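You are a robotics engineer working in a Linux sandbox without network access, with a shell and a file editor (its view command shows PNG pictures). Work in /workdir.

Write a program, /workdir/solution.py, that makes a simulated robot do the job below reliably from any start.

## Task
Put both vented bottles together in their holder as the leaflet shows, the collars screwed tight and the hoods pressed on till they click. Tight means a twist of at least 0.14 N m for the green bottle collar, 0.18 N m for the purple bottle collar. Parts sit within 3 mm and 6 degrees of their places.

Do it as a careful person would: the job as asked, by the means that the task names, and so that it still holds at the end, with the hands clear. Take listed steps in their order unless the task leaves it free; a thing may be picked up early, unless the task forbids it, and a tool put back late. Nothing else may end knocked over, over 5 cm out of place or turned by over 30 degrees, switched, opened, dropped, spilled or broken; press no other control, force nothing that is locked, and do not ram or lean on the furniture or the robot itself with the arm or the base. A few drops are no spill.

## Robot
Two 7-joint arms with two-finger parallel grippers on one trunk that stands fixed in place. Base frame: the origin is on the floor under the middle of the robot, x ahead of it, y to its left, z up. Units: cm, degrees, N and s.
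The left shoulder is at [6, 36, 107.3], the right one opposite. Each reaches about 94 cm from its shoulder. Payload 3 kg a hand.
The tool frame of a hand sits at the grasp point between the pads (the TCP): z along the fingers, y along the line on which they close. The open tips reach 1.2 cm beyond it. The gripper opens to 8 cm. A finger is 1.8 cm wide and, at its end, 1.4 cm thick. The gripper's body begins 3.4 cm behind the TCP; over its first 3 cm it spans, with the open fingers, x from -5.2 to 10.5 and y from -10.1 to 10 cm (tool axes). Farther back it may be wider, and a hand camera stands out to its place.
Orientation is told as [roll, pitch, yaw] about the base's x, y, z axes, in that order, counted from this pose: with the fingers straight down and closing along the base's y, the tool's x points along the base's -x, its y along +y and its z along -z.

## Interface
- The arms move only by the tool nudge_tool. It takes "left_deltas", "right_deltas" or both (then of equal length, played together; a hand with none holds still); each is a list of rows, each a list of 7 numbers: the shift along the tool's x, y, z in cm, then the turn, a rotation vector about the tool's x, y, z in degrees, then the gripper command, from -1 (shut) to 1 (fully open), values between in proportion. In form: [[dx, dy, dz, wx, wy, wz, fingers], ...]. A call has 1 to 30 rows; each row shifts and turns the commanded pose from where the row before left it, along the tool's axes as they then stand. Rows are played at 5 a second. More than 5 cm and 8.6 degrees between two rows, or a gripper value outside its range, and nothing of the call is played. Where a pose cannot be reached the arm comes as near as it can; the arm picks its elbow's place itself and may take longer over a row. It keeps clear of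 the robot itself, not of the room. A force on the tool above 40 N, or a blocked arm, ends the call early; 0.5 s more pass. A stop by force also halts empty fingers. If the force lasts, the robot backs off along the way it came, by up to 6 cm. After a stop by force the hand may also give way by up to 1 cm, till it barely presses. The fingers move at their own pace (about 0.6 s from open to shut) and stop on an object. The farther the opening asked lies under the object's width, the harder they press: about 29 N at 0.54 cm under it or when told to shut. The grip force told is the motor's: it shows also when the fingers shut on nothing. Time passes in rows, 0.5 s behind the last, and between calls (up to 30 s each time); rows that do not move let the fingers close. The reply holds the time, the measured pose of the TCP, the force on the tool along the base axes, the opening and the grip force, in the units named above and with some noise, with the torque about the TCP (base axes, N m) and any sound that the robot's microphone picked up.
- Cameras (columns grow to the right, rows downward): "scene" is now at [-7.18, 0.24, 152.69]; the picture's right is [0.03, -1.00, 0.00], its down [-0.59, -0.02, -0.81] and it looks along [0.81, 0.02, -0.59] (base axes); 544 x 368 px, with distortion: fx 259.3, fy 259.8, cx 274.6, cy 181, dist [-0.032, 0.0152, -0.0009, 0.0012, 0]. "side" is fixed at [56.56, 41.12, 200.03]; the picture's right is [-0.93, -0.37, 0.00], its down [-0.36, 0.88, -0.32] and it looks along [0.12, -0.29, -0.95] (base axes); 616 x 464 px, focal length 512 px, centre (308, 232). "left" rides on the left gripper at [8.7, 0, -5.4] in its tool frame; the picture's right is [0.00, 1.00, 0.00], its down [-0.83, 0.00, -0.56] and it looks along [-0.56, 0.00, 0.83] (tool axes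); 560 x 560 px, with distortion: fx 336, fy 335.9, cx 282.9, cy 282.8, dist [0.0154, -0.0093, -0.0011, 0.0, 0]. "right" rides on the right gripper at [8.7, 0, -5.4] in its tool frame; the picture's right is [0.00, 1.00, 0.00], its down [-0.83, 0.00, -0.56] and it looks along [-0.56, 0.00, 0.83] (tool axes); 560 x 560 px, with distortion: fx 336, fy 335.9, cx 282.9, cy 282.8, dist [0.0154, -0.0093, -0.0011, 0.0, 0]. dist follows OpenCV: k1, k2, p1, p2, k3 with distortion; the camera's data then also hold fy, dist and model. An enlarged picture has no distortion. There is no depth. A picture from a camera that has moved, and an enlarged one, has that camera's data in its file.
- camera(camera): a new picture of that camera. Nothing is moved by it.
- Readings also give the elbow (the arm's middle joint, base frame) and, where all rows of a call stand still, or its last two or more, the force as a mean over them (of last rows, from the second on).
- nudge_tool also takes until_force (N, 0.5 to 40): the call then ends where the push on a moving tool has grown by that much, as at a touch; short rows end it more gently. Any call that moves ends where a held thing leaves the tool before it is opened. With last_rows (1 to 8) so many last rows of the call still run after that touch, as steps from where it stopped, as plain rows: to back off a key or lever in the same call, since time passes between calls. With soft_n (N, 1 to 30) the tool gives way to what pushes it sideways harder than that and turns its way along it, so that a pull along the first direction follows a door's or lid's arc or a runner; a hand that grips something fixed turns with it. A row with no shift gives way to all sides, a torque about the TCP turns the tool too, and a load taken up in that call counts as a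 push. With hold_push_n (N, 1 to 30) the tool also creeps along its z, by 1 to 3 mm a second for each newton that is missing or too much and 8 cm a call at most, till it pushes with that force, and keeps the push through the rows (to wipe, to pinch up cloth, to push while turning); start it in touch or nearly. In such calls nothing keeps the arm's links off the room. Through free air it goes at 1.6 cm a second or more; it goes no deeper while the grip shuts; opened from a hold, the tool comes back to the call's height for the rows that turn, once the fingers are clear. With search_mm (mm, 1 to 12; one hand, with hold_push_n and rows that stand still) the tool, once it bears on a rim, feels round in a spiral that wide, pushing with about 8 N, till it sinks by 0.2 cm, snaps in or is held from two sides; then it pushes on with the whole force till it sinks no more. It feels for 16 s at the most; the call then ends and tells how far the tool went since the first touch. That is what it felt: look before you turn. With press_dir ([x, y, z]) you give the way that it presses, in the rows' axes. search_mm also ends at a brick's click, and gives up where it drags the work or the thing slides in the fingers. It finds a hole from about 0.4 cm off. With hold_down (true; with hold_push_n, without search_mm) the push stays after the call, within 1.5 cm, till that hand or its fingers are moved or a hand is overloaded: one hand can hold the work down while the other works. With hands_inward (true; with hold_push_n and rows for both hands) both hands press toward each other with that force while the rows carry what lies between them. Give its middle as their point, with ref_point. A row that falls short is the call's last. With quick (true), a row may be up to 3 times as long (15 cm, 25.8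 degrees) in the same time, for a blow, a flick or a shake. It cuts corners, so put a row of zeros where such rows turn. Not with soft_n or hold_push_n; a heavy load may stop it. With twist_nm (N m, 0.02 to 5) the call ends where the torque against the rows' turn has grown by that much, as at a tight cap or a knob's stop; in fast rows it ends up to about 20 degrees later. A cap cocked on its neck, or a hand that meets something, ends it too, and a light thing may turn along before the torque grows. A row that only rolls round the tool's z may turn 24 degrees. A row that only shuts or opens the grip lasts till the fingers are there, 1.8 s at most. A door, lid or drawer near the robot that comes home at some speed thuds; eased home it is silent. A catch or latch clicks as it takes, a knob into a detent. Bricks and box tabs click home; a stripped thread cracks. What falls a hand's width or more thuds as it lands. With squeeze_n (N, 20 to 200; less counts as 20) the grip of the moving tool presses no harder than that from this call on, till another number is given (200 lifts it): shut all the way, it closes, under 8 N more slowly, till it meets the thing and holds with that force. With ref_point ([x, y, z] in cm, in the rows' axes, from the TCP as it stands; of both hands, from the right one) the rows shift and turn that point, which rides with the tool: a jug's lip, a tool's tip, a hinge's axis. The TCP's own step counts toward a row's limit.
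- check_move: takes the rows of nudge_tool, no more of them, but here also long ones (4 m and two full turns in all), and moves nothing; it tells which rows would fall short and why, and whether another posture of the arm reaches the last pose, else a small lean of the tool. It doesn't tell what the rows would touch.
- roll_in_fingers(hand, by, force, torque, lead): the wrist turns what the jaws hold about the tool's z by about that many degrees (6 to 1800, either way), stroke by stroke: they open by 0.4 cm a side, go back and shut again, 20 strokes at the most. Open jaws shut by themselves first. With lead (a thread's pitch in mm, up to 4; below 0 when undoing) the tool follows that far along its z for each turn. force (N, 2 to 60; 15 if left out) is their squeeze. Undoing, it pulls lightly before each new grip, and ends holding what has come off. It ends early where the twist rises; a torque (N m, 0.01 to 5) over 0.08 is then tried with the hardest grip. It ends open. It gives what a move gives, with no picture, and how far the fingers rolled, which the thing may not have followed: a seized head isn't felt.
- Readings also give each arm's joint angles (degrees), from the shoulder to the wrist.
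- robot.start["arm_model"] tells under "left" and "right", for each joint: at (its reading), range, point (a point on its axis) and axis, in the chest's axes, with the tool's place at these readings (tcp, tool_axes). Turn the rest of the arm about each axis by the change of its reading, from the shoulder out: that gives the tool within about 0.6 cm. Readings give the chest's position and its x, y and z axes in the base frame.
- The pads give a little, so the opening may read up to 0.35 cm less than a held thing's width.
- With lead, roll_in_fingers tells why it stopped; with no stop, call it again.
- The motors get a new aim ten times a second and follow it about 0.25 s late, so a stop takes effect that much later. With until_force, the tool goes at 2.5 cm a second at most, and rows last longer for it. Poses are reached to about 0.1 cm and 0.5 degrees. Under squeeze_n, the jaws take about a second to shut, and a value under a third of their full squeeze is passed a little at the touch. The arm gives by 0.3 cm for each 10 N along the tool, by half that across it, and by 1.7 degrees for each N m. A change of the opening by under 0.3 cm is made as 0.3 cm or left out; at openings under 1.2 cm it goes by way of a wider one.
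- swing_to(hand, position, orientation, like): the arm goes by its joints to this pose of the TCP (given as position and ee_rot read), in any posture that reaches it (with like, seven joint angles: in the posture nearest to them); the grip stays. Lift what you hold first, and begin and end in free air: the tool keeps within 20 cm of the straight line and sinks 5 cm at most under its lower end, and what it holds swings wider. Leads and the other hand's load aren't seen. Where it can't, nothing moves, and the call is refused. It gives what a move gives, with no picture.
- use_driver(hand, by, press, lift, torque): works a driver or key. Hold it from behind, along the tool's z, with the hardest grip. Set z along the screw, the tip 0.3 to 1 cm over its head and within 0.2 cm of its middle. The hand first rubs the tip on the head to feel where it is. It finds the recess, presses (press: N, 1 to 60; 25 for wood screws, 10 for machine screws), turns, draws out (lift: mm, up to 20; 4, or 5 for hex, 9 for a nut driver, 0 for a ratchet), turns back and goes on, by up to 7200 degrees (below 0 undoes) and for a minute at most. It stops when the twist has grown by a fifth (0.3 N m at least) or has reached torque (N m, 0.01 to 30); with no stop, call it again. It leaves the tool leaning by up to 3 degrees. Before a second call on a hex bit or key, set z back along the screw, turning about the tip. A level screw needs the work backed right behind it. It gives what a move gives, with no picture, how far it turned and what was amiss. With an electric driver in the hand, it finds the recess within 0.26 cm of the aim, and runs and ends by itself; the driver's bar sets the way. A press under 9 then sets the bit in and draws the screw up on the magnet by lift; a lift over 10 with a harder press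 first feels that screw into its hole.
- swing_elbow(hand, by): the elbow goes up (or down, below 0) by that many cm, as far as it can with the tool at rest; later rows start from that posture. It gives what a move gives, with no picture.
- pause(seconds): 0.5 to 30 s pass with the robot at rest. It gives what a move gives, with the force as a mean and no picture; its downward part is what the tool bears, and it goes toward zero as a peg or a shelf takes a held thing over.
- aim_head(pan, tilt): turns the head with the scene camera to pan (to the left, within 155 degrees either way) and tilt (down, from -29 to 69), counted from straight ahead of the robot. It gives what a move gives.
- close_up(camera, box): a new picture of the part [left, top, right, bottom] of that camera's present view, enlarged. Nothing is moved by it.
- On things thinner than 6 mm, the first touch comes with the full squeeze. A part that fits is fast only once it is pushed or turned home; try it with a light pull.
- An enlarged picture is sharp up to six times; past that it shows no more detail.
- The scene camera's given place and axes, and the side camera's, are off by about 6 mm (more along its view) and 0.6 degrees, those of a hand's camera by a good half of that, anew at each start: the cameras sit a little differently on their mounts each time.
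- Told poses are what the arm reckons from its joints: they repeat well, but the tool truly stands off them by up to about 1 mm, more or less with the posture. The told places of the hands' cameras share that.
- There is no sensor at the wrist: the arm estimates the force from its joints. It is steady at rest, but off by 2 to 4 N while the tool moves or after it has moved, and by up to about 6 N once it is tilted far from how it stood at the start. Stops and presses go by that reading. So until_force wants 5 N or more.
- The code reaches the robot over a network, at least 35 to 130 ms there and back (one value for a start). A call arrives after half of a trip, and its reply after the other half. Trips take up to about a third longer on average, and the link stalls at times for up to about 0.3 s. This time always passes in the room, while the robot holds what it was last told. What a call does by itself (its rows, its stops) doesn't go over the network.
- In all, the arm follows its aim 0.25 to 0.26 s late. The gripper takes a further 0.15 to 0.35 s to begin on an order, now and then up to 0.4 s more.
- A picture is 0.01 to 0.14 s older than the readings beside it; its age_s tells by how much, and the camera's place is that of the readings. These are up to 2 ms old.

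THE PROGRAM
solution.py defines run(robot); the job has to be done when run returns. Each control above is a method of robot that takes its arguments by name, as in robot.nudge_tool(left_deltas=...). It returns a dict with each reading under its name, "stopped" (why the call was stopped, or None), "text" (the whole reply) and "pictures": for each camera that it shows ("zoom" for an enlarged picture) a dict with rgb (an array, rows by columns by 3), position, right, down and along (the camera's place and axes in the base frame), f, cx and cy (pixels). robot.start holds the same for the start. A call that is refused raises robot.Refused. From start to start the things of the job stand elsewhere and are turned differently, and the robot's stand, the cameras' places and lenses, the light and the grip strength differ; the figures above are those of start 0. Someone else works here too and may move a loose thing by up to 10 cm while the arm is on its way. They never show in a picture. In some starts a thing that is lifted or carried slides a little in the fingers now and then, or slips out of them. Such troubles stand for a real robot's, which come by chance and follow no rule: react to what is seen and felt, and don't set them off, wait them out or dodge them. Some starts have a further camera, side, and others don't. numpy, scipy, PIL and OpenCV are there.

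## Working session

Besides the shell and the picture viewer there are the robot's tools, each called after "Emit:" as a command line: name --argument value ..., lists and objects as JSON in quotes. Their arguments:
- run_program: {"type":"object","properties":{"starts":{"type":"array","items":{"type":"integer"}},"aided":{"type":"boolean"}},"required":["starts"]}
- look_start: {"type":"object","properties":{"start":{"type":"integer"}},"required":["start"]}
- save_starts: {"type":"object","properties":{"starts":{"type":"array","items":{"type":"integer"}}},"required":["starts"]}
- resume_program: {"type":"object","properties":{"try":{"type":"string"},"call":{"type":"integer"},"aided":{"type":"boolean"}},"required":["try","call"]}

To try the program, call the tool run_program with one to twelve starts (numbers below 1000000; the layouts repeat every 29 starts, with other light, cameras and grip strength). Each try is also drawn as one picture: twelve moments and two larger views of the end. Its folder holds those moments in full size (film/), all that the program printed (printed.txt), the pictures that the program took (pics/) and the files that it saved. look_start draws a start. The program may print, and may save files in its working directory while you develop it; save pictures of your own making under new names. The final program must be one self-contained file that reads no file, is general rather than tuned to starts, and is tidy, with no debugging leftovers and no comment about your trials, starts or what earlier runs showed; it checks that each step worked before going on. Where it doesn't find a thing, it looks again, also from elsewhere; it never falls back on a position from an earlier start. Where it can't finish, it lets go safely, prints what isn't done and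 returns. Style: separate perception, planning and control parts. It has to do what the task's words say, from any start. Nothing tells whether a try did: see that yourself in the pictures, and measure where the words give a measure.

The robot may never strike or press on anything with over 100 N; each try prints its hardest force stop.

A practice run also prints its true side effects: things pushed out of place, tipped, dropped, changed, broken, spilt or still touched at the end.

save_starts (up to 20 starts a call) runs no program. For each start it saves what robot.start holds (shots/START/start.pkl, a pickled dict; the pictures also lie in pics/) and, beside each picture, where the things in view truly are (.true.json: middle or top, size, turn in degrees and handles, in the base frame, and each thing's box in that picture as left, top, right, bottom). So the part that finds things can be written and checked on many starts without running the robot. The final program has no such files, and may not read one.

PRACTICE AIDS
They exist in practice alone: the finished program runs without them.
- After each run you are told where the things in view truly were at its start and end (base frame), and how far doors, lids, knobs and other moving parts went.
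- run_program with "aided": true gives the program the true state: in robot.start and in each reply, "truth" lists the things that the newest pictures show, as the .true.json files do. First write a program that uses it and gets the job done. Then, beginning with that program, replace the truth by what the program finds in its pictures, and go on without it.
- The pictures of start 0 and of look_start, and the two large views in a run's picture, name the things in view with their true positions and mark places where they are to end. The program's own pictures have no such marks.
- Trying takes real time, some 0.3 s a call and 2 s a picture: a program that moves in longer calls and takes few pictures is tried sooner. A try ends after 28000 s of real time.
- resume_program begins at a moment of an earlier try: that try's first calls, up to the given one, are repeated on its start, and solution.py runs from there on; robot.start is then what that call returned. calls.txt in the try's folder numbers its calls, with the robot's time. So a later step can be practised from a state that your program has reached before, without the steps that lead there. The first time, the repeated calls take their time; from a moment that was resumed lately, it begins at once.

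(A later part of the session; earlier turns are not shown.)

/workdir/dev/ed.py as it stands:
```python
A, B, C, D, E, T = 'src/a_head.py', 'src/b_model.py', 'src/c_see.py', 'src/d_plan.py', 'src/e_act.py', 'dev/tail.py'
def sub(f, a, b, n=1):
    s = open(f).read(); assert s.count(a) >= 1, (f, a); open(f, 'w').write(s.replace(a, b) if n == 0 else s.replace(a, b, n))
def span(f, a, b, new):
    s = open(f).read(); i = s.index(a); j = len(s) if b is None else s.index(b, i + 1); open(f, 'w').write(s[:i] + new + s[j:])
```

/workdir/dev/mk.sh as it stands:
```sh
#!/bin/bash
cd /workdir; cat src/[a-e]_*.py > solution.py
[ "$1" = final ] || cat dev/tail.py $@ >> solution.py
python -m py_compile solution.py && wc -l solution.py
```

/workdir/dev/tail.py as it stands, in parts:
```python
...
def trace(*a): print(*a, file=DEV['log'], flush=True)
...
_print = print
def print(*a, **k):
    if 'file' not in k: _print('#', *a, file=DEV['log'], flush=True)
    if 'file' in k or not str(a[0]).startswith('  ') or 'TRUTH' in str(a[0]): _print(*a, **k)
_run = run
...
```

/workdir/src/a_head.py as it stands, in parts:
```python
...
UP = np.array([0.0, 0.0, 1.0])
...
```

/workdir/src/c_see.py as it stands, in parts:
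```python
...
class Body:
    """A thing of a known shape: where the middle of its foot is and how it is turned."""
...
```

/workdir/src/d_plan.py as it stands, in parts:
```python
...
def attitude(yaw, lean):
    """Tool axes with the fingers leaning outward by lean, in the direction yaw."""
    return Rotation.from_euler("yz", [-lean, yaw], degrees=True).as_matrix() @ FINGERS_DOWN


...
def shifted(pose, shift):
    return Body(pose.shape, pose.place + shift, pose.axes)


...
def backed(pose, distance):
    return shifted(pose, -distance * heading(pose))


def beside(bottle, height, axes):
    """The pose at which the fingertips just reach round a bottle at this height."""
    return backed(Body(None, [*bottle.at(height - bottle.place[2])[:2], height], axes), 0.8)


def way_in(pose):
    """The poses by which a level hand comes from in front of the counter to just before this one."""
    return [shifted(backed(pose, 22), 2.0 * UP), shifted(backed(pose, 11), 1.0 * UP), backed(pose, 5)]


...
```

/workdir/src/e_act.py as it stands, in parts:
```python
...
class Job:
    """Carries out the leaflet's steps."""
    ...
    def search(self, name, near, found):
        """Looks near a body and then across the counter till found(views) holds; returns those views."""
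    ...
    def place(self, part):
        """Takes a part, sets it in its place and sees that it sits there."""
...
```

```bash
cd /workdir && sed -n 1,215p src/c_see.py; cat dev/x17.py; cat dev/resume.py; ls runs | tail -15
```

```text
# ----------------------------------------------------------------------------
# Perception
# ----------------------------------------------------------------------------

class Mount:
    """What is known of one camera: how it truly sits (shift and turn in its own axes) and its white."""

    def __init__(self, picture):
        self.offset = np.zeros(6)
        tones = np.asarray(picture["rgb"], float)[::4, ::4].reshape(-1, 3)
        level = tones.mean(1)
        tones = tones[(level > np.percentile(level, 55)) & (tones.max(1) < 253)]
        tints = tones / tones.mean(1, keepdims=True)
        self.white = np.median(tints, 0)
        for width in (0.08, 0.04, 0.03):
            weights = np.exp(-0.5 * np.sum((tints - self.white) ** 2, 1) / width ** 2) + 1e-9
            self.white = weights @ tints / weights.sum()


class View:
    """One picture and the place of its camera."""

    def __init__(self, picture, mount, hand=None):
        self.rgb = np.asarray(picture["rgb"])
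        self.mount = mount
        self.wobble = np.zeros(6)
        self.told_place = np.array(picture["position"], float)
        axes = np.array([picture[k] for k in ("right", "down", "along")], float).T
        self.told_axes = Rotation.from_matrix(axes).as_matrix()
        self.focal = np.array([picture["f"], picture.get("fy", picture["f"])], float)
        self.centre = np.array([picture["cx"], picture["cy"]], float) - PIXEL_ORIGIN
        self.dist = np.array(picture.get("dist", np.zeros(5)), float)
        self.size = np.array(self.rgb.shape[1::-1])
        self.hand = hand
        self.tone = cv2.GaussianBlur(self.rgb.astype(np.float32), (0, 0), 0.7)
        self.paints = {}
        self.update()
        self.blind = self._finger_mask()

    def update(self):
        offset = self.mount.offset + self.wobble
        self.place = self.told_place + self.told_axes @ offset[:3]
        self.axes = self.told_axes @ turned(offset[3:])

    def project(self, points):
        local = (points - self.place) @ self.axes
        xy = np.clip(local[..., :2] / np.maximum(local[..., 2:], 0.5), -1.4, 1.4)
        x, y = xy[..., 0], xy[..., 1]
        k1, k2, p1, p2, k3 = self.dist
        rr = x * x + y * y
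        gain = 1 + rr * (k1 + rr * (k2 + rr * k3))
        bent = np.stack([x * gain + 2 * p1 * x * y + p2 * (rr + 2 * x * x),
                         y * gain + p1 * (rr + 2 * y * y) + 2 * p2 * x * y], -1)
        return bent * self.focal + self.centre

    def scale(self, point):
        """Pixels per cm at this point."""
        return self.focal[0] / max((point - self.place) @ self.axes[:, 2], 2.0)

    def shows(self, pixels, margin=3):
        """Which pixels lie in the picture and beside the fingers."""
        inside = np.all((pixels > margin) & (pixels < self.size - 1 - margin), -1)
        at = np.clip(pixels, 0, self.size - 1).astype(int)
        return inside & (self.blind[at[..., 1], at[..., 0]] == 0)

    def _finger_mask(self):
        mask = np.zeros(self.rgb.shape[:2], np.uint8)
        if self.hand is not None:
            pose, opening = self.hand
            for side in (1, -1):
                for block in FINGER_BLOCKS:
                    corners = (block + [0, opening / 2, 0]) * [1, side, 1]
                    pixels = self.project(pose.world(corners))
                    cv2.fillConvexPoly(mask, cv2.convexHull(pixels.astype(np.int32)), 1)
        return mask


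def sample(image, pixels):
    """Bilinear values of an image at an array of pixels."""
    flat = pixels.reshape(-1, 2).astype(np.float32)
    count = len(flat)
    flat = np.vstack([flat, np.zeros((1024 - count % 1024, 2), np.float32)]).reshape(-1, 1024, 2)
    values = cv2.remap(image, flat, None, cv2.INTER_LINEAR, borderMode=cv2.BORDER_REPLICATE)
    return values.reshape(-1, *image.shape[2:])[:count].reshape(pixels.shape[:-1] + image.shape[2:])


def ramp(value, zero, one):
    return np.clip((value - zero) / (one - zero), 0, 1)


def paint_map(view, paint):
    """How much each pixel looks like this paint, from 0 to 1."""
    if not view.paints:
        view.paints["hsv"] = cv2.split(cv2.cvtColor(view.tone / view.mount.white.astype(np.float32), cv2.COLOR_RGB2HSV))
    if paint not in view.paints:
        hue, saturation, value = view.paints["hsv"]
        middle, width, (a, b, c, d) = PAINTS[paint]
        likeness = ramp(np.abs(hue - middle), 2 * width, width) * ramp(saturation, a, b) * ramp(saturation, d, c)
        view.paints[paint] = (likeness * ramp(value, 12, 25)).astype(np.float32)
    return view.paints[paint]


class Body:
    """A thing of a known shape: where the middle of its foot is and how it is turned."""

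    def __init__(self, shape, place, axes=None):
        self.shape = shape
        self.place = np.array(place, float)
        self.axes = np.eye(3) if axes is None else np.array(axes, float)

    @property
    def axis(self):
        return unit(self.axes[:, 2])

    @property
    def tilt(self):
        return angle_between(self.axis, UP)

    @property
    def middle(self):
        """The middle of the painted bulk, which pictures pin down best."""
        return self.at(self.shape.mark[0])

    def at(self, height):
        """The point on the axis at this height above the foot."""
        return self.place + height * self.axis

    def local(self, points):
        return (points - self.place) @ np.linalg.inv(self.axes).T

    def world(self, points):
        return self.place + points @ self.axes.T

    def carried(self, source, target):
        """This body after the motion that takes the pose source to the pose target."""
        turn = Rotation.from_matrix(target.axes @ source.axes.T).as_matrix()
        return Body(self.shape, target.place + turn @ (self.place - source.place), turn @ self.axes)

    def swung(self, turn, pivot):
        return Body(self.shape, pivot + turn @ (self.place - pivot), turn @ self.axes)

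    def reshaped(self, shape, across=UP, share=1.0):
        """A round body of this shape in the same place, squashed along across to this share of its width."""
        squash = np.eye(3) - (1 - share) * np.outer(across, across)
        return Body(shape, self.place, squash @ swing(UP, self.axis))

    def hides(self, points, eye):
        points, eye = self.local(points), self.local(eye)
        return np.any([piece.hides(points, eye) for piece in self.shape.pieces], 0)


class Outline:
    """The edges of a body that a view should show.

    points are in the body's axes and normals in the picture's. Where border is
    set, the body's paint ends at the edge and the normal points away from it.
    """

    def __init__(self, body, view, others=(), spacing=5.0):
        self.body, self.view = body, view
        shape, eye = body.shape, body.local(view.place)
        self.scale = scale = view.scale(body.middle)
        self.blur = max(1.0, scale / 25)
        columns = zip(*(piece.edges(eye, min(spacing / scale, 0.45)) for piece in shape.pieces))
        points, along, rank, index = (np.concatenate(column) for column in columns)
        world = body.world(points)
        pixels = view.project(world)
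        seen = view.shows(pixels)
        seen[seen] = ~body.hides(world[seen], view.place)
        self.share_in_view = view.shows(pixels).mean()
        own = max(seen.sum(), 1)
        for other in others:
            seen[seen] = ~other.hides(world[seen], view.place)
        self.share_in_view *= seen.sum() / own
        points, along, rank, index, world, pixels = (v[seen] for v in (points, along, rank, index, world, pixels))
        tangents = unit(view.project(world + 0.02 * along @ body.axes.T) - pixels)
        normals = tangents[:, ::-1] * [1, -1]
        outward = np.zeros(len(points))
        if len(points):
            cover = self._silhouette()
            outward = sample(cover, pixels - 1.5 * normals) - sample(cover, pixels + 1.5 * normals)
        border = np.abs(outward) > 0.6
        keep = border | (rank > 0)
        trust = np.ones(len(points))
        if shape.band:
            low, high = shape.band
            facing = np.sum((eye - points)[:, :2] * points[:, :2], -1) > 0
            rising = np.sign(np.sum((view.project(world + 0.1 * body.axis) - pixels) * normals, -1))
            ends = (index > low) & (index < high)
            outward = np.where(ends, outward, facing * rising * ((index == high) * 1.0 - (index == low)))
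            border = outward != 0
            keep |= border
            trust = np.where(border, 1 + 2 * ends, np.where(index % 1 == 0, 0.15, 0.04))
        apart = pixels[:, None] - pixels
        across, lengthwise = (np.abs(np.sum(apart * v[:, None], -1)) for v in (normals, tangents))
        crowded = (across < 3 * self.blur) & (lengthwise < 0.6 * spacing) & (np.abs(index[:, None] - index) >= 1)
        keep &= border | ~(crowded & keep & (rank + border >= rank[:, None])).any(1)
        normals *= np.where(outward < 0, -1, 1)[:, None]
        self.points, self.normals, self.border, self.trust = points[keep], normals[keep], border[keep], trust[keep]
        self.found = np.zeros((len(self.points), 2))
        self.weights = np.zeros(len(self.points))

    def _silhouette(self):
        cover = np.zeros(self.view.rgb.shape[:2], np.uint8)
        for piece in self.body.shape.pieces:
            for pixels in np.round(self.view.project(self.body.world(piece.hulls())) * 16).astype(np.int32):
                cv2.fillConvexPoly(cover, cv2.convexHull(pixels), 1, shift=4)
        return cover.astype(np.float32)

    def pixels(self):
        return self.view.project(self.body.world(self.points))

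    def misses(self):
        """How far, in pixels, the edges found lie from the model's."""
        return np.sum((self.found - self.pixels()) * self.normals, -1)

_turn, _wind = Arm.turn, Job.wind_down
def wind_down(self, plan, collar):
    kit = collar.kit; acc = [0, None]; log = []
    def rel():
        T = DEV['truth']
        if not T: return 0
        a = (T[TRUE_NAMES[collar.name]]['yaw'] - T[TRUE_NAMES[kit.bottle.name]]['yaw'])
        if acc[1] is not None: acc[0] += (acc[1] - a + 180) % 360 - 180
        acc[1] = a; return acc[0]
    def turn(arm, angle, **k):
        r = _turn(arm, angle, **k); log.append(rel()); trace('#   true', log[-1]); return r
    rel(); Arm.turn = turn
    try: _wind(self, plan, collar)
    finally: Arm.turn = _turn; _print('LOCK', kit.colour, 'hand %d' % collar.turned, 'true', *[int(x) for x in log[-8:]])
Job.wind_down = wind_down
"""python dev/resume.py RUN N [python code run before the work]: builds solution.py to go on from look N of RUN."""
import sys, pickle, glob, base64, os
L = pickle.load(open(glob.glob(f'/workdir/runs/{sys.argv[1]}*/looks.pkl')[0], 'rb'))[int(sys.argv[2])]
blob = base64.b64encode(pickle.dumps((L['state'], L['side'], L['hand']))).decode()
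open('/workdir/dev/r.py', 'w').write('''

def _run(robot):
    st, side, hand = pickle.loads(__import__('base64').b64decode(%r))
    r = robot.pause(seconds=0.5)
    grey = dict(rgb=np.full((40, 40, 3), 100) + np.arange(40)[:, None, None])
    robot.start = dict(r, pictures=dict(left=grey, right=grey), arm_model=dict(left=dict(point=[[6, 36, 0]]), right=dict(point=[[6, -36, 0]])))
    job = Job(robot); w = job.world; w.counter = st['counter']
    f = lambda sh, b: None if b is None else Body(sh, *b)
    w.holder = f(HOLDER, st['holder'])
    for k, b in zip(w.kits, st['racks']): k.rack = f(k.rack_shape, b)
    for p, (b, placed, held, seat, *fast) in zip(w.parts, st['parts']):
        p.body = f(p.held_shape if held else p.shape, b); p.placed = placed; p.turned = seat if len(fast) and seat > 30 else 0; p.fastened = bool(fast and fast[0]); p.sureness = 0.6
    for a, s in zip(job.arms, st['arms']):
        a.mount.offset, a.mount.white, a.fingers = s[0].copy(), s[1], s[2]; a.load = None if s[3] is None else w.parts[s[3]]; a.working = a.side == side; a.calibrated = True
    P = {p.name: p for p in w.parts}; L, R = job.arms; arm = job.arms[side == 'right']
    %s
    job.work(); job.stand_back(); _print('undone', [p.name for p in w.parts if not p.done])
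''' % (blob, '\n    '.join(sys.argv[3:])))
os.system('/workdir/dev/mk.sh dev/r.py')
045_start6
045_start7
045_start8
046_start29
046_start30
046_start31
046_start32
046_start33
046_start35
046_start36
046_start37
046_start38
046_start39
046_start40
046_start41
```

```bash
cd /workdir && for s in 29 30 31 32 33 35 36 37 38 39 40 41; do echo "== $s"; grep -E "^# (plan|Trouble)" runs/046_start$s/trace.txt | cut -c1-110; grep LOCK runs/046_start$s/printed.txt; done; grep -n -B12 -A25 "meet the other arm" runs/046_start29/trace.txt | head -90 | cut -c1-260
```

```text
== 29
# plan left 25 turn 60 15 2.2
# Trouble: a pose was out of reach
# plan left 25 turn 60 15 2.2
# Trouble: a pose was out of reach
# plan right 20 turn -5 15 2.2
# Trouble: a pose was out of reach
# plan left 25 turn 60 15 2.2
# plan right 25 turn 60 75 0.0
LOCK purple hand 610 true 602 603 605 607 609 610 610 610
LOCK green hand 605 true 592 594 594 594 595 596 595 596
== 30
# plan left 25 turn 50 25 2.2
# plan right -5 turn 30 70 0.0
# Trouble: the green hood has been moved
LOCK purple hand 557 true 546 548 550 550 551 551 553 555
LOCK green hand 633 true 622 624 627 629 629 630 630 631
== 31
# plan left 25 turn 50 30 2.2
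# plan right -10 turn 25 75 0.0
LOCK purple hand 543 true 541 543 544 546 547 549 551 551
LOCK green hand 604 true 593 596 597 600 601 601 601 602
== 32
# plan left 20 turn 45 15 2.2
# Trouble: a pose was out of reach
# Trouble: the purple collar has shifted
# Trouble: the purple collar does not go in
# Trouble: the purple collar does not go in
# Trouble: the purple collar does not go in
# Trouble: the purple collar does not go in
== 33
# Trouble: the purple collar has been moved
# plan left 5 turn 45 15 2.2
# plan right 5 turn 40 75 0.0
LOCK purple hand 611 true 600 602 604 606 608 609 609 610
LOCK green hand 661 true 656 656 660 662 664 664 663 663
== 35
# plan left 0 turn 40 15 2.2
# plan right -15 turn 10 60 0.0
LOCK purple hand 567 true 559 561 563 565 565 564 565 565
LOCK green hand 612 true 598 600 602 604 604 604 604 605
== 36
# plan left 25 turn 50 40 2.2
# plan right -15 turn 15 65 0.0
LOCK purple hand 556 true 545 547 549 552 552 554 555 556
LOCK green hand 613 true 603 605 607 610 612 614 614 618
== 37
# plan right 40 turn 65 25 0.0
# plan right 5 turn 40 75 0.0
LOCK purple hand 610 true 598 600 602 604 606 606 606 606
LOCK green hand 605 true 593 595 597 599 599 599 600 600
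== 38
# Trouble: the purple teat has been moved
# Trouble: the green teat does not sit in its place
# plan right 65 turn -65 15 2.2
# plan right -15 turn 10 60 0.0
# Trouble: the purple hood has shifted
LOCK purple hand 614 true 600 602 604 606 608 610 610 610
LOCK green hand 607 true 597 596 596 596 597 599 601 601
== 39
# plan left 20 turn 45 15 0.0
# Trouble: the green collar does not go in
# Trouble: the left hand met something
# Trouble: the green bottle is not to be found
# Trouble: the green bottle is not to be found
# Trouble: the green bottle is not to be found
# Trouble: the green bottle is not to be found
# Trouble: the green bottle is not to be found
LOCK purple hand 586 true 580 582 584 586 588 590 590 590
== 40
# plan left 15 turn 45 15 0.0
# plan right -5 turn 30 75 0.0
LOCK purple hand 569 true 560 563 565 567 567 567 568 568
LOCK green hand 617 true 606 608 610 612 612 616 616 615
== 41
# plan left 25 turn 50 25 2.2
# plan right 0 turn 35 70 0.0
LOCK purple hand 620 true 608 609 611 611 611 611 610 610
LOCK green hand 573 true 568 570 572 574 575 575 576 576
295-     see_collar True err [-0.06  0.04  0.04] tilt 0.1/0 yaw -85 bottle -69 z 101.6 q 0.82 0.1s
296-174 camera {'camera': 'right'}
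297-     see_collar True err [-0.06  0.04  0.04] tilt 0.1/0 yaw -85 bottle -69 z 101.6 q 0.82 0.1s
298-175 r 3 {'until_force': 10} [77.18, -2.77, 103.38] [-0. -5. 60.] F [1.4, -0.9, 1.5] Tz 0.03 w 5.5 0.0 
299-176 camera {'camera': 'right'}
300-     see_collar True err [-0.04  0.05  0.04] tilt 0.1/0 yaw -85 bottle -69 z 101.6 q 0.68 0.1s
301-177 r 1 {'squeeze_n': 60} [77.18, -2.79, 103.41] [-0. -5. 60.] F [1.3, -1.0, 1.4] Tz 0.03 w 4.26 39.2 
302-#    TRUTH 178 short vented bottle [77.2, -2.9, 97.1] -> [77.2, -2.9, 99.3] tilt 0 yaw -69->-69
303-#    TRUTH 178 narrow vent tube [77.1, -2.9, 99.5] -> [77.2, -2.8, 101.7] tilt 0 yaw -136->-136
304-#    TRUTH 178 narrow latex teat [77.1, -2.8, 104.5] -> [77.1, -2.8, 106.8] tilt 0 yaw -129->-129
305-#    TRUTH 178 purple bottle collar [77.2, -2.9, 102.7] -> [77.2, -2.8, 104.9] tilt 0 yaw -85->-85
306-178 r 3  [77.22, -2.73, 105.66] [-0. -5. 60.] F [-0.3, 0.1, 0.2] Tz -0.15 w 4.26 38.5 
307:179 l 19  [54.27, 0.95, 106.72] [  4. -58.  15.] F [1.5, 1.3, 0.3] Tz 0.18 w 6.86 0.0  left hand out of reach, approached as far as the arm can: row 11 (row 11: the arm would meet the other arm; short by 2.7 cm and 3.0 degrees)
308-180 l 1  [54.28, 0.98, 106.73] [  4. -58.  15.] F [1.5, 1.2, 0.4] Tz 0.19 w 6.86 0.0 
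309:181 l 23  [54.28, 0.98, 106.73] [  4. -58.  15.] F [1.5, 1.2, 0.3] Tz 0.19 w 6.86 0.1  left hand out of reach, approached as far as the arm can: row 1 (row 1: the arm would meet the other arm; short by 2.8 cm and 3.0 degrees)
310-182 r 9 {'until_force': 6} [77.24, -2.83, 105.28] [-0. -5. 60.] F [0.8, 1.2, 0.4] Tz -0.02 w 4.26 38.9 STOP stopped in row 3 (left hand): the arm was blocked (arm near the other arm); the commanded 
311-183 r 8 {'until_force': 9} [77.24, -2.84, 105.25] [-0. -5. 60.] F [0.5, -0.5, 0.4] Tz 0.0 w 4.26 39.1 STOP stopped in row 2 (right hand): the arm was blocked (arm near the other arm); the commanded
312-#    TRUTH 184 short vented bottle [77.3, -2.9, 98.9] -> [77.3, -2.9, 97.0] tilt 0 yaw -69->-69
313-#    TRUTH 184 narrow vent tube [77.2, -2.9, 101.3] -> [77.2, -2.9, 99.5] tilt 0 yaw -136->-136
314-#    TRUTH 184 narrow latex teat [77.1, -2.9, 106.4] -> [77.2, -2.9, 104.5] tilt 0 yaw -129->-129
315-#    TRUTH 184 purple bottle collar [77.2, -2.9, 104.5] -> [77.3, -2.9, 102.7] tilt 0 yaw -85->-85
316-184 r 1  [77.23, -2.84, 105.27] [-0. -5. 60.] F [0.5, -0.5, 1.0] Tz 0.0 w 5.46 0.0 
317-# Trouble: a pose was out of reach
318-185 r 3  [77.3, -2.76, 112.35] [ -4. -10.  60.] F [0.0, 0.3, 1.4] Tz -0.02 w 5.46 0.0 
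319-186 r 11  [63.58, 5.07, 114.16] [ -0. -10. -15.] F [1.0, -0.5, -0.1] Tz -0.12 w 5.46 0.1 
320-187 camera {'camera': 'right'}
321-188 r 7  [66.06, -2.76, 115.17] [ 0. -5. 25.] F [-0.9, 0.4, 0.2] Tz -0.03 w 5.46 0.0 
322-189 camera {'camera': 'right'}
323-     see_holder True err [ 0.    0.04 -0.02] tilt 0.0/0 q 0.61 0.1s
324-     see_stack True err [-0.12 -0.05  0.12] tilt 0.6/0 q 0.79 0.0s
325-#    seated purple collar [ 0.18 -0.11 -0.17] tilt 0.2
326-     see_seated purple collar True err [ 0.03 -0.11 -0.09] tilt 0.5/0 yaw -85 bottle -69 z 101.6 q 0.82 0.1s
327-     see_stack True err [-0.09 -0.    0.15] tilt 0.2/0 q 0.80 0.0s
328-#    seated green teat [ 0.27 -0.06 -0.14] tilt 0.2
329-     see_seated green teat True err [0.05 0.03 0.01] tilt 0.3/0 yaw 143 bottle -116 z 105.5 q 0.82 0.1s
330-# plan left 25 turn 60 15 2.2
331-190 r 6  [77.02, -2.9, 112.46] [-3. -8. 60.] F [0.5, 0.4, 1.2] Tz -0.08 w 5.46 0.0 
332-191 camera {'camera': 'right'}
333-     see_collar True err [-0.07 -0.04 -0.09] tilt 0.5/0 yaw -85 bottle -69 z 101.6 q 0.84 0.0s
334-192 r 6 {'until_force': 10} [77.29, -2.89, 105.7] [-1. -7. 60.] F [0.8, -0.2, 1.8] Tz 0.03 w 5.46 0.1 
--
339-196 camera {'camera': 'right'}
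340-     see_collar True err [-0.11 -0.02 -0.09] tilt 0.5/0 yaw -85 bottle -69 z 101.6 q 0.83 0.1s
341-197 r 3 {'until_force': 10} [77.01, -2.92, 103.52] [ 0. -5. 60.] F [0.9, -0.1, 0.2] Tz 0.02 w 5.46 0.0 
342-198 camera {'camera': 'right'}
343-     see_collar True err [-0.11  0.   -0.09] tilt 0.5/0 yaw -85 bottle -69 z 101.6 q 0.68 0.1s
344-199 r 2 {'until_force': 10} [77.03, -2.75, 103.55] [-0. -5. 60.] F [2.7, 0.4, 2.0] Tz -0.04 w 5.46 0.2 
345-200 r 1 {'squeeze_n': 60} [77.02, -2.76, 103.54] [ 0. -5. 60.] F [0.6, 0.2, 1.4] Tz -0.06 w 4.26 39.2 
346-#    TRUTH 201 short vented bottle [77.2, -2.9, 97.1] -> [77.1, -2.8, 99.3] tilt 2 yaw -69->-69
347-#    TRUTH 201 narrow vent tube [77.0, -2.8, 99.5] -> [77.0, -2.7, 101.7] tilt 2 yaw -136->-136
348-#    TRUTH 201 narrow latex teat [76.9, -2.7, 104.6] -> [76.9, -2.6, 106.8] tilt 2 yaw -127->-127
349-#    TRUTH 201 purple bottle collar [77.0, -2.8, 102.7] -> [77.0, -2.7, 104.9] tilt 2 yaw -85->-85
350-201 r 3  [76.99, -2.71, 105.72] [ 0. -5. 60.] F [-0.3, 0.1, -0.2] Tz -0.05 w 4.26 38.4 
351:202 l 9  [54.28, 1.0, 106.74] [  4. -58.  15.] F [2.2, 1.8, 0.0] Tz 0.15 w 6.86 0.1  left hand out of reach, approached as far as the arm can: row 1 (row 1: the arm would meet the other arm; short by 3.6 cm and 4.0 degrees)
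352-203 l 1  [54.28, 1.0, 106.74] [  4. -58.  15.] F [2.3, 1.8, -0.1] Tz 0.15 w 6.86 0.1 
353:204 l 23  [54.28, 1.0, 106.74] [  4. -58.  15.] F [2.3, 1.8, -0.1] Tz 0.14 w 6.86 0.1  left hand out of reach, approached as far as the arm can: row 1 (row 1: the arm would meet the other arm; short by 2.8 cm and 3.0 degrees)
354-#    TRUTH 205 short vented bottle [77.1, -2.8, 99.3] -> [77.2, -2.8, 97.1] tilt 2 yaw -69->-69
355-#    TRUTH 205 narrow vent tube [77.0, -2.7, 101.8] -> [77.0, -2.7, 99.5] tilt 2 yaw -136->-136
356-#    TRUTH 205 narrow latex teat [76.9, -2.6, 106.8] -> [76.9, -2.6, 104.6] tilt 2 yaw -127->-127
357-#    TRUTH 205 purple bottle collar [77.0, -2.7, 105.0] -> [77.0, -2.7, 102.7] tilt 2 yaw -85->-85
358-205 r 9 {'until_force': 6} [77.04, -2.73, 103.53] [ 0. -5. 60.] F [-0.6, 0.2, 1.9] Tz 0.02 w 4.26 39.2 STOP stopped in row 9 (right hand): the force on the tool changed by as much as was asked; the 
359-206 r 1  [77.04, -2.73, 103.53] [ 0. -5. 60.] F [-0.6, 0.1, 1.4] Tz 0.02 w 5.46 0.0 
360-# Trouble: a pose was out of reach
361-207 r 4  [77.03, -2.64, 112.35] [-2. -8. 60.] F [-0.7, -0.4, 0.8] Tz -0.12 w 5.46 0.0 
362-208 r 11  [63.6, 5.06, 114.28] [  0. -10. -15.] F [-0.3, -1.4, 0.2] Tz -0.01 w 5.46 0.1 
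363-209 camera {'camera': 'right'}
364-210 r 7  [66.05, -2.81, 115.21] [ 0. -5. 25.] F [1.0, -0.3, 1.6] Tz -0.1 w 5.46 0.1 
365-211 camera {'camera': 'right'}
366-     see_holder True err [ 0.01  0.   -0.02] tilt 0.0/0 q 0.61 0.3s
367-     see_stack True err [-0.17  0.02  0.19] tilt 0.8/0 q 0.78 0.0s
368-#    seated purple collar [ 0.17 -0.1  -0.17] tilt 0.5
369-     see_seated purple collar True err [-0.06 -0.03 -0.03] tilt 0.5/0 yaw -85 bottle -69 z 101.6 q 0.83 0.1s
370-     see_stack True err [-0.07 -0.    0.15] tilt 0.5/0 q 0.79 0.0s
371-#    seated green teat [ 0.27 -0.06 -0.15] tilt 0.2
372-     see_seated green teat True err [ 0.03  0.03 -0.  ] tilt 0.6/0 yaw 143 bottle -116 z 105.5 q 0.82 0.1s
373-# plan right 20 turn -5 15 2.2
374-212 r 11  [47.82, -37.94, 118.2] [ -0. -15.  -0.] F [-0.3, 1.7, 1.6] Tz -0.06 w 5.46 0.2 
375-213 l 9  [77.0, -2.79, 112.21] [ -3. -16.  -4.] F [0.8, 0.5, -0.1] Tz 0.0 w 5.47 0.1 
376-214 camera {'camera': 'left'}
377-     see_collar True err [ 0.04  0.03 -0.03] tilt 0.5/0 yaw -85 bottle -69 z 101.6 q 0.91 0.0s
378-215 l 6 {'until_force': 10} [77.04, -2.8, 112.34] [ -1. -13.  -5.] F [1.0, 1.6, -0.2] Tz 0.0 w 5.47 0.0  left hand out of reach, approached as far as the arm can: row 1 (row 1: the arm is stretched; short by 0.1 cm and 3.0 degrees)
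```

```bash
cd /workdir && cat > dev/tw.py <<'EOF'
import sys, re, glob
for d in sys.argv[1:]:
    rows=[]; out=[]
    for l in open(d+'/trace.txt'):
        if l.startswith('#   true'): tr=float(l.split()[2])
        elif re.match(r'#\s+twist', l): out.append('%s/%d:%s' % (l.split()[2], locals().get('tr',0), l.split()[3]))
        elif 'squeeze_n' in l and out and out[-1]!='|': out.append('|')
        elif l.startswith('# plan') and out: print(d[-10:], ' '.join(out[-34:])); out=[]
    if out: print(d[-10:], ' '.join(out[-34:]))
EOF
python dev/tw.py runs/046_start{30,31,36,35,40,41}; grep -h "#    seated" runs/046_*/trace.txt | python -c "
import sys,re,collections,numpy as np
D=collections.defaultdict(list)
for l in sys.stdin:
    m=re.search(r'seated \w+ (\w+) \[(.*)\] tilt (.*)',l); v=[float(x) for x in m[2].split()]; D[m[1]].append((np.hypot(*v[:2]),v[2],float(m[3])))
for k,v in D.items():
    v=np.array(v); print(k,len(v),'aside',np.percentile(v[:,0],[50,90,100]).round(2),'z',np.percentile(v[:,1],[0,10,50,90,100]).round(2),'tilt',np.percentile(v[:,2],[50,90,100]).round(1))
"
```

```text
46_start30 526/528:0.01 528/530:-0.01 530/532:-0.03 532/534:-0.02 534/536:-0.04 536/538:0.03 538/540:0.04 540/542:0.07 542/544:0.12 544/546:0.12 546/548:0.15 548/550:0.03 | 550/550:0.32 551/551:0.35 553/551:0.40 555/553:0.48 557/555:0.55 |
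46_start30 575/577:-0.05 577/578:-0.06 579/581:0.03 581/582:0.12 582/584:0.09 584/586:0.11 587/588:0.11 588/590:0.24 590/592:0.03 592/594:-0.02 595/597:0.12 | 596/598:0.21 599/600:0.14 601/602:0.07 603/605:0.11 605/607:0.09 607/609:0.05 609/610:0.09 611/613:0.14 613/615:0.16 615/616:-0.00 617/619:0.08 619/621:0.08 621/622:0.09 623/624:-0.00 625/627:0.01 627/629:0.05 628/629:0.59 | 629/630:0.18 631/630:0.26 633/631:0.63 |
46_start31 526/537:-0.04 529/539:-0.05 530/541:0.11 532/543:-0.05 534/544:0.25 536/546:0.18 538/547:0.31 540/549:0.45 541/551:0.54 | 543/551:0.42 |
46_start31 549/549:0.04 551/552:0.02 553/554:0.03 555/556:-0.07 557/557:0.02 559/560:0.08 561/562:0.03 563/564:0.05 565/565:0.03 567/568:-0.03 569/569:0.02 571/572:-0.06 573/574:0.06 575/575:0.03 577/577:0.05 579/579:-0.10 581/582:-0.00 583/583:-0.06 585/585:-0.09 587/587:0.04 589/590:0.01 591/592:-0.03 593/593:-0.05 595/596:-0.05 597/597:-0.13 599/600:-0.08 | 600/601:0.29 602/601:0.63 | 603/601:0.61 | 604/602:0.38 |
46_start36 523/526:0.05 525/528:0.01 527/530:-0.02 529/532:-0.03 531/534:-0.00 533/536:0.07 535/538:0.06 536/540:-0.05 538/541:0.04 540/543:0.21 542/545:0.06 544/547:0.15 547/549:0.03 549/552:0.01 550/552:0.46 552/554:0.49 553/555:0.47 556/556:0.48 |
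46_start36 554/557:0.08 556/559:0.13 559/561:0.13 560/563:0.08 562/565:0.05 565/567:0.13 566/569:0.08 569/571:0.01 570/573:0.02 573/575:-0.10 574/577:-0.00 577/579:-0.01 579/581:0.01 580/584:0.14 582/586:0.14 584/587:0.08 586/590:-0.04 588/592:-0.09 | 590/593:0.43 592/596:-0.11 594/599:-0.02 596/599:0.10 598/602:-0.02 600/603:0.24 601/605:0.46 604/607:0.10 606/610:0.10 608/612:0.14 610/614:0.32 611/614:0.75 | 613/618:0.26 |
46_start35 526/529:-0.04 528/531:-0.11 530/533:-0.11 532/535:-0.16 534/537:-0.04 536/539:-0.07 538/541:0.04 | 539/543:0.08 541/545:0.06 543/547:-0.00 546/549:-0.07 548/551:-0.09 549/553:0.00 552/555:-0.02 | 554/557:-0.04 556/559:0.00 558/561:0.13 559/563:0.16 562/565:0.22 563/565:0.32 565/564:0.44 | 566/565:0.51 | 567/565:0.42 |
46_start35 551/551:0.21 552/553:0.25 555/555:0.20 556/557:0.19 559/559:0.16 561/561:0.16 563/563:0.10 565/565:0.13 566/567:0.17 569/569:0.12 571/571:0.15 572/573:0.15 574/575:0.05 577/577:0.10 579/579:0.13 580/581:0.13 583/583:0.16 584/585:0.11 | 586/586:0.22 588/589:0.25 590/590:0.24 592/592:0.20 594/595:0.32 597/596:0.07 599/598:0.14 600/600:0.07 603/602:0.12 604/604:0.04 606/604:0.28 608/604:0.32 610/604:0.50 612/605:0.67 |
46_start40 526/533:-0.03 528/535:0.01 530/537:-0.02 532/539:0.01 534/541:0.05 536/542:0.14 538/545:0.05 | 540/546:0.10 542/548:0.11 544/550:0.12 546/551:0.09 548/554:0.11 550/557:-0.00 552/559:0.19 | 554/559:0.09 555/561:0.48 557/560:0.59 | 559/563:0.07 561/565:0.03 563/567:0.04 564/567:0.38 566/567:0.48 568/568:0.53 | 569/568:0.54 |
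46_start40 559/560:-0.03 561/562:-0.08 563/564:-0.10 565/566:0.01 567/568:0.03 569/570:-0.02 571/572:-0.02 573/574:-0.05 575/576:-0.04 577/578:0.04 579/580:0.10 581/582:0.13 583/584:0.16 585/586:0.23 586/587:0.26 588/589:0.32 591/592:0.05 593/594:0.02 595/596:0.03 597/598:-0.03 599/600:0.07 | 601/602:0.13 603/604:0.05 605/606:0.16 607/608:0.06 609/610:0.01 611/612:0.02 612/612:0.41 615/616:0.10 616/616:0.57 | 617/615:0.52 |
46_start41 564/565:-0.01 566/568:-0.10 568/570:0.03 570/572:-0.05 572/574:0.03 | 574/576:0.01 576/578:0.07 578/580:-0.03 580/582:0.05 582/584:0.08 584/586:-0.02 586/588:0.01 588/589:-0.08 590/592:-0.02 592/594:-0.15 594/595:-0.09 596/596:-0.00 | 598/599:-0.06 600/601:-0.09 602/602:0.09 604/604:-0.07 606/606:0.03 608/608:-0.01 610/609:0.09 611/611:0.28 614/611:0.29 615/611:0.38 617/611:0.38 619/610:0.47 | 620/610:0.43 |
46_start41 526/532:-0.06 528/534:0.00 531/536:0.12 533/538:0.09 535/540:-0.01 536/542:-0.01 539/544:0.08 541/546:-0.11 543/548:0.01 545/550:0.03 547/552:0.08 548/554:-0.07 551/556:-0.01 553/558:-0.11 555/560:0.14 557/562:-0.07 559/564:0.08 561/566:-0.00 563/568:0.09 564/570:-0.05 567/572:-0.01 569/574:0.07 570/575:0.23 571/575:0.58 | 572/576:0.49 573/576:1.11 |
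bottle 24 aside [0.08 0.14 0.17] z [-0.13 -0.08 -0.02  0.03  0.08] tilt [0.2 0.6 1. ]
vent 27 aside [0.06 0.12 0.44] z [-0.35 -0.06 -0.02  0.04  0.12] tilt [0.3 1.  1.9]
teat 37 aside [0.11 0.21 0.49] z [-0.32 -0.11 -0.03  0.19  0.28] tilt [0.5 1.7 7.6]
collar 60 aside [0.11 0.34 0.9 ] z [-0.66 -0.25  0.06  0.24  0.29] tilt [0.5 1.4 2.3]
hood 41 aside [0.15 0.26 0.35] z [-0.14  0.03  0.14  0.28  0.38] tilt [0.8 3.  6. ]
```

```bash
cd /workdir && python - <<'EOF'
exec(open('dev/ed.py').read())
sub(T, "if 'file' in k or not str(a[0]).startswith('  ') or 'TRUTH' in str(a[0]): _print(*a, **k)", "if 'file' in k or not str(a[0]).startswith('  '): _print(*a, **k)")
EOF
cat > dev/x20.py <<'EOF'

def _run(robot):
    r = robot.pause(seconds=0.5)
    grey = dict(rgb=np.full((40, 40, 3), 100) + np.arange(40)[:, None, None])
    robot.start = dict(r, pictures=dict(left=grey, right=grey), arm_model=dict(left=dict(point=[[6, 36, 0]]), right=dict(point=[[6, -36, 0]])))
    job = Job(robot); L, R = job.arms
    _print(r['right_elbow'], r['right_joint angles'], r['left_position'], r['left_elbow'])
    def check(arm, *poses):
        rows, now = [], arm.pose
        for p in poses:
            rows.append([*map(float, (p.place - now.place) @ now.axes), *map(float, np.degrees(Rotation.from_matrix(now.axes.T @ p.axes).as_rotvec())), 1.0]); now = p
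        return robot.check_move(**{arm.side + '_deltas': rows})
    b = Body(None, [77.2, -2.9, 94])
    held = beside(b, 100.6, attitude(25, 74))
    rr = check(L, *way_in(held), held); _print(rr.keys(), rr['text'])
    near = shifted(backed(held, 11), UP)
    for X in (52, 56, 60):
        for slide in (0, 12, 24, 36):
            front = Body(None, [X, near.place[1], near.place[2] + 1], held.axes)
            _print(X, slide, check(L, shifted(front, np.array([0, slide, 0.])), front, near, held)['text'][:300])
EOF
dev/mk.sh dev/x20.py
```

```text
1842 solution.py
```

Emit:
resume_program --try "046_start29" --call 178

```text
start 29: the program ran to its end; ended at 274 s after 14 calls; force stops 0; side effects: feed short collar is still touched; picture: runs/047_start29/film.png
truly, at the start (base frame, cm): twin bottle holder middle [75.0, 1.8, 92.8], turned -65.0 degrees; tall vented bottle middle [76.0, 28.5, 98.1], turned -91.0 degrees; wide vent tube middle [76.6, 36.4, 98.1], turned 179.0 degrees; wide latex teat middle [68.4, 20.6, 93.4], turned 179.0 degrees; short vented bottle middle [78.7, -25.7, 96.6], turned -85.0 degrees; narrow vent tube middle [79.9, -33.6, 96.6], turned -175.0 degrees; narrow latex teat middle [70.5, -18.4, 93.4], turned -175.0 degrees; green bottle collar middle [75.9, 20.0, 92.5], turned 179.0 degrees; green teat hood middle [68.0, 28.6, 93.6], turned 179.0 degrees; purple bottle collar middle [77.9, -17.2, 92.5], turned -175.0 degrees; purple teat hood middle [70.7, -26.4, 93.6], turned -175.0 degrees; short bottle rack middle [74.6, -25.5, 94.7], turned -85.0 degrees; tall bottle rack middle [72.0, 28.0, 96.2], turned -91.0 degrees
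truly, at the end (base frame, cm): twin bottle holder middle [75.0, 1.8, 92.8], turned -65.0 degrees; tall vented bottle middle [72.9, 6.6, 98.5], turned -116.0 degrees; wide vent tube middle [73.0, 6.5, 101.0], turned 154.0 degrees; wide latex teat middle [73.0, 6.5, 107.5], turned 143.0 degrees; short vented bottle middle [77.2, -2.9, 99.3], turned -69.0 degrees; narrow vent tube middle [77.2, -2.8, 101.7], turned -136.0 degrees; narrow latex teat middle [77.1, -2.8, 106.8], turned -129.0 degrees; green bottle collar middle [75.9, 20.0, 92.5], turned 179.0 degrees; green teat hood middle [68.0, 28.6, 93.6], turned 179.0 degrees; purple bottle collar middle [77.2, -2.8, 104.9], turned -85.0 degrees; purple teat hood middle [70.7, -26.4, 93.6], turned -175.0 degrees; puree pot middle [93.0, 5.0, 93.5], turned -90.0 degrees; coffee bean dish middle [94.0, -18.0, 93.3], turned -90.0 degrees; short bottle rack middle [74.6, -25.5, 94.7], turned -85.0 degrees; water jug middle [105.0, -5.0, 97.0], turned 0.0 degrees; tall bottle rack middle [72.0, 28.0, 96.2], turned -91.0 degrees
[31.41, -20.0, 120.08] [-136.7, -55.9, 135.9, 45.2, 38.6, 85.0, -46.5] [48.04, 37.99, 117.84] [-1.49, 56.0, 131.99]
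dict_keys(['stopped', 'text', 'left hand would fall short', 'pictures']) left hand would fall short: row 1, 2, 3 (row 1: the arm would meet the other arm; short by 14.3 cm and 17.0 degrees; another posture of the arm reaches the last pose)
52 0 left hand would fall short: row 1, 2, 3, 4 (row 1: the arm would meet the other arm; short by 11.4 cm and 15.0 degrees; another posture of the arm reaches the last pose)
52 12 left hand would fall short: row 2, 3, 4 (row 2: the arm would meet the other arm; short by 10.1 cm and 0.0 degrees; another posture of the arm reaches the last pose)
52 24 left hand would fall short: row 2, 3, 4 (row 2: the arm would meet the other arm; short by 10.2 cm and 0.0 degrees; another posture of the arm reaches the last pose)
52 36 left hand would fall short: row 2, 3, 4 (row 2: the arm would meet the other arm; short by 10.1 cm and 0.0 degrees; another posture of the arm reaches the last pose)
56 0 left hand would fall short: row 1, 2, 3, 4 (row 1: the arm would meet the other arm; short by 10.4 cm and 14.0 degrees; another posture of the arm reaches the last pose)
56 12 left hand would fall short: row 2, 3 (row 2: the arm would meet the other arm; short by 8.0 cm and 0.0 degrees; another posture of the arm reaches the last pose)
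56 24 left hand would fall short: row 2, 3 (row 2: the arm would meet the other arm; short by 8.1 cm and 0.0 degrees; another posture of the arm reaches the last pose)
56 36 left hand would fall short: row 2, 3 (row 2: the arm would meet the other arm; short by 8.0 cm and 0.0 degrees; another posture of the arm reaches the last pose)
60 0 left hand would fall short: row 1, 2, 3 (row 1: the arm would meet the other arm; short by 8.6 cm and 11.0 degrees; another posture of the arm reaches the last pose)
60 12 left hand would fall short: row 2 (row 2: the arm would meet the other arm; short by 2.5 cm and 0.0 degrees; another posture of the arm reaches the last pose)
60 24 left hand would fall short: row 2 (row 2: the arm would meet the other arm; short by 2.6 cm and 0.0 degrees; another posture of the arm reaches the last pose)
60 36 left hand would fall short: row 2 (row 2: the arm would meet the other arm; short by 2.5 cm and 0.0 degrees; another posture of the arm reaches the last pose)
calls 14 pics 0 real 8 cpu 0
```

```bash
cd /workdir && python - <<'EOF'
s=open('dev/x20.py').read()
s=s[:s.index("    rr = check(L")]+'''
    def table():
        for back in (7, 9):
            near = shifted(backed(held, back), UP)
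            for a in (20, 40, 60, 80):
                front = shifted(near, 18 * np.array([-np.cos(np.radians(a)), np.sin(np.radians(a)), 0.05]))
                rr = check(L, front, near, held); _print(back, a, front.place, list(rr)[2:], rr['text'][:130])
    table()
    r = robot.swing_elbow(hand='right', by=10); _print(r['right_elbow'], r['right_joint angles'], r['right_position'], r['text'][-200:])
    table()
    _print(check(L, *way_in(held), held)['text'])
'''
open('dev/x20.py','w').write(s)
EOF
dev/mk.sh dev/x20.py
```

```text
1847 solution.py
```

Emit:
resume_program --try "046_start29" --call 178

```text
start 29: the program ran to its end; ended at 275 s after 19 calls; force stops 0; side effects: feed short collar is still touched; picture: runs/048_start29/film.png
truly, at the start (base frame, cm): twin bottle holder middle [75.0, 1.8, 92.8], turned -65.0 degrees; tall vented bottle middle [76.0, 28.5, 98.1], turned -91.0 degrees; wide vent tube middle [76.6, 36.4, 98.1], turned 179.0 degrees; wide latex teat middle [68.4, 20.6, 93.4], turned 179.0 degrees; short vented bottle middle [78.7, -25.7, 96.6], turned -85.0 degrees; narrow vent tube middle [79.9, -33.6, 96.6], turned -175.0 degrees; narrow latex teat middle [70.5, -18.4, 93.4], turned -175.0 degrees; green bottle collar middle [75.9, 20.0, 92.5], turned 179.0 degrees; green teat hood middle [68.0, 28.6, 93.6], turned 179.0 degrees; purple bottle collar middle [77.9, -17.2, 92.5], turned -175.0 degrees; purple teat hood middle [70.7, -26.4, 93.6], turned -175.0 degrees; short bottle rack middle [74.6, -25.5, 94.7], turned -85.0 degrees; tall bottle rack middle [72.0, 28.0, 96.2], turned -91.0 degrees
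truly, at the end (base frame, cm): twin bottle holder middle [75.0, 1.8, 92.8], turned -65.0 degrees; tall vented bottle middle [72.9, 6.6, 98.5], turned -116.0 degrees; wide vent tube middle [73.0, 6.5, 101.0], turned 154.0 degrees; wide latex teat middle [73.0, 6.5, 107.5], turned 143.0 degrees; short vented bottle middle [77.3, -2.9, 99.3], turned -69.0 degrees; narrow vent tube middle [77.2, -2.9, 101.7], turned -136.0 degrees; narrow latex teat middle [77.1, -2.8, 106.8], turned -129.0 degrees; green bottle collar middle [75.9, 20.0, 92.5], turned 179.0 degrees; green teat hood middle [68.0, 28.6, 93.6], turned 179.0 degrees; purple bottle collar middle [77.2, -2.9, 104.9], turned -85.0 degrees; purple teat hood middle [70.7, -26.4, 93.6], turned -175.0 degrees; puree pot middle [93.0, 5.0, 93.5], turned -90.0 degrees; coffee bean dish middle [94.0, -18.0, 93.3], turned -90.0 degrees; short bottle rack middle [74.6, -25.5, 94.7], turned -85.0 degrees; water jug middle [105.0, -5.0, 97.0], turned 0.0 degrees; tall bottle rack middle [72.0, 28.0, 96.2], turned -91.0 degrees
[31.41, -20.0, 120.08] [-136.7, -55.9, 135.9, 45.2, 38.6, 85.0, -46.5] [48.04, 37.99, 117.84] [-1.49, 56.0, 131.99]
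7 20 [ 53.22  -0.04 102.5 ] ['left hand would fall short', 'pictures'] left hand would fall short: row 1, 2 (row 1: the arm would meet the other arm; short by 3.6 cm and 6.0 degrees; another posture of
7 40 [ 56.34   5.37 102.5 ] ['every row is in reach', 'pictures'] every row is in reach
7 60 [ 61.13   9.39 102.5 ] ['every row is in reach', 'pictures'] every row is in reach
7 80 [ 67.01  11.53 102.5 ] ['every row is in reach', 'pictures'] every row is in reach
9 20 [ 51.4   -0.89 102.5 ] ['left hand would fall short', 'pictures'] left hand would fall short: row 1, 2, 3 (row 1: the arm would meet the other arm; short by 4.9 cm and 7.0 degrees; another posture
9 40 [ 54.53   4.53 102.5 ] ['every row is in reach', 'pictures'] every row is in reach
9 60 [ 59.32   8.55 102.5 ] ['every row is in reach', 'pictures'] every row is in reach
9 80 [ 65.19  10.68 102.5 ] ['every row is in reach', 'pictures'] every row is in reach
[31.6, -20.7, 120.7] [-140.1, -53.4, 145.4, 45.8, 30.4, 83.1, -44.5] [77.23, -2.8, 105.64]  120.7]
right hand out of reach, approached as far as the arm can: row 1
chest position: [0.0, -0.0, 107.3]
chest axes: [[1.0, 0.0, 0.0], [0.0, 1.0, 0.0], [0.0, 0.0, 1.0]]
head pan, tilt: [-0.1, 23.7]
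7 20 [ 53.22  -0.04 102.5 ] ['every row is in reach', 'pictures'] every row is in reach
7 40 [ 56.34   5.37 102.5 ] ['every row is in reach', 'pictures'] every row is in reach
7 60 [ 61.13   9.39 102.5 ] ['every row is in reach', 'pictures'] every row is in reach
7 80 [ 67.01  11.53 102.5 ] ['every row is in reach', 'pictures'] every row is in reach
9 20 [ 51.4   -0.89 102.5 ] ['left hand would fall short', 'pictures'] left hand would fall short: row 1, 2 (row 1: the arm would meet the other arm; short by 3.2 cm and 5.0 degrees; another posture of
9 40 [ 54.53   4.53 102.5 ] ['every row is in reach', 'pictures'] every row is in reach
9 60 [ 59.32   8.55 102.5 ] ['every row is in reach', 'pictures'] every row is in reach
9 80 [ 65.19  10.68 102.5 ] ['every row is in reach', 'pictures'] every row is in reach
left hand would fall short: row 1, 2, 3 (row 1: the arm would meet the other arm; short by 13.7 cm and 17.0 degrees; another posture of the arm reaches the last pose)
calls 19 pics 0 real 10 cpu 0
```

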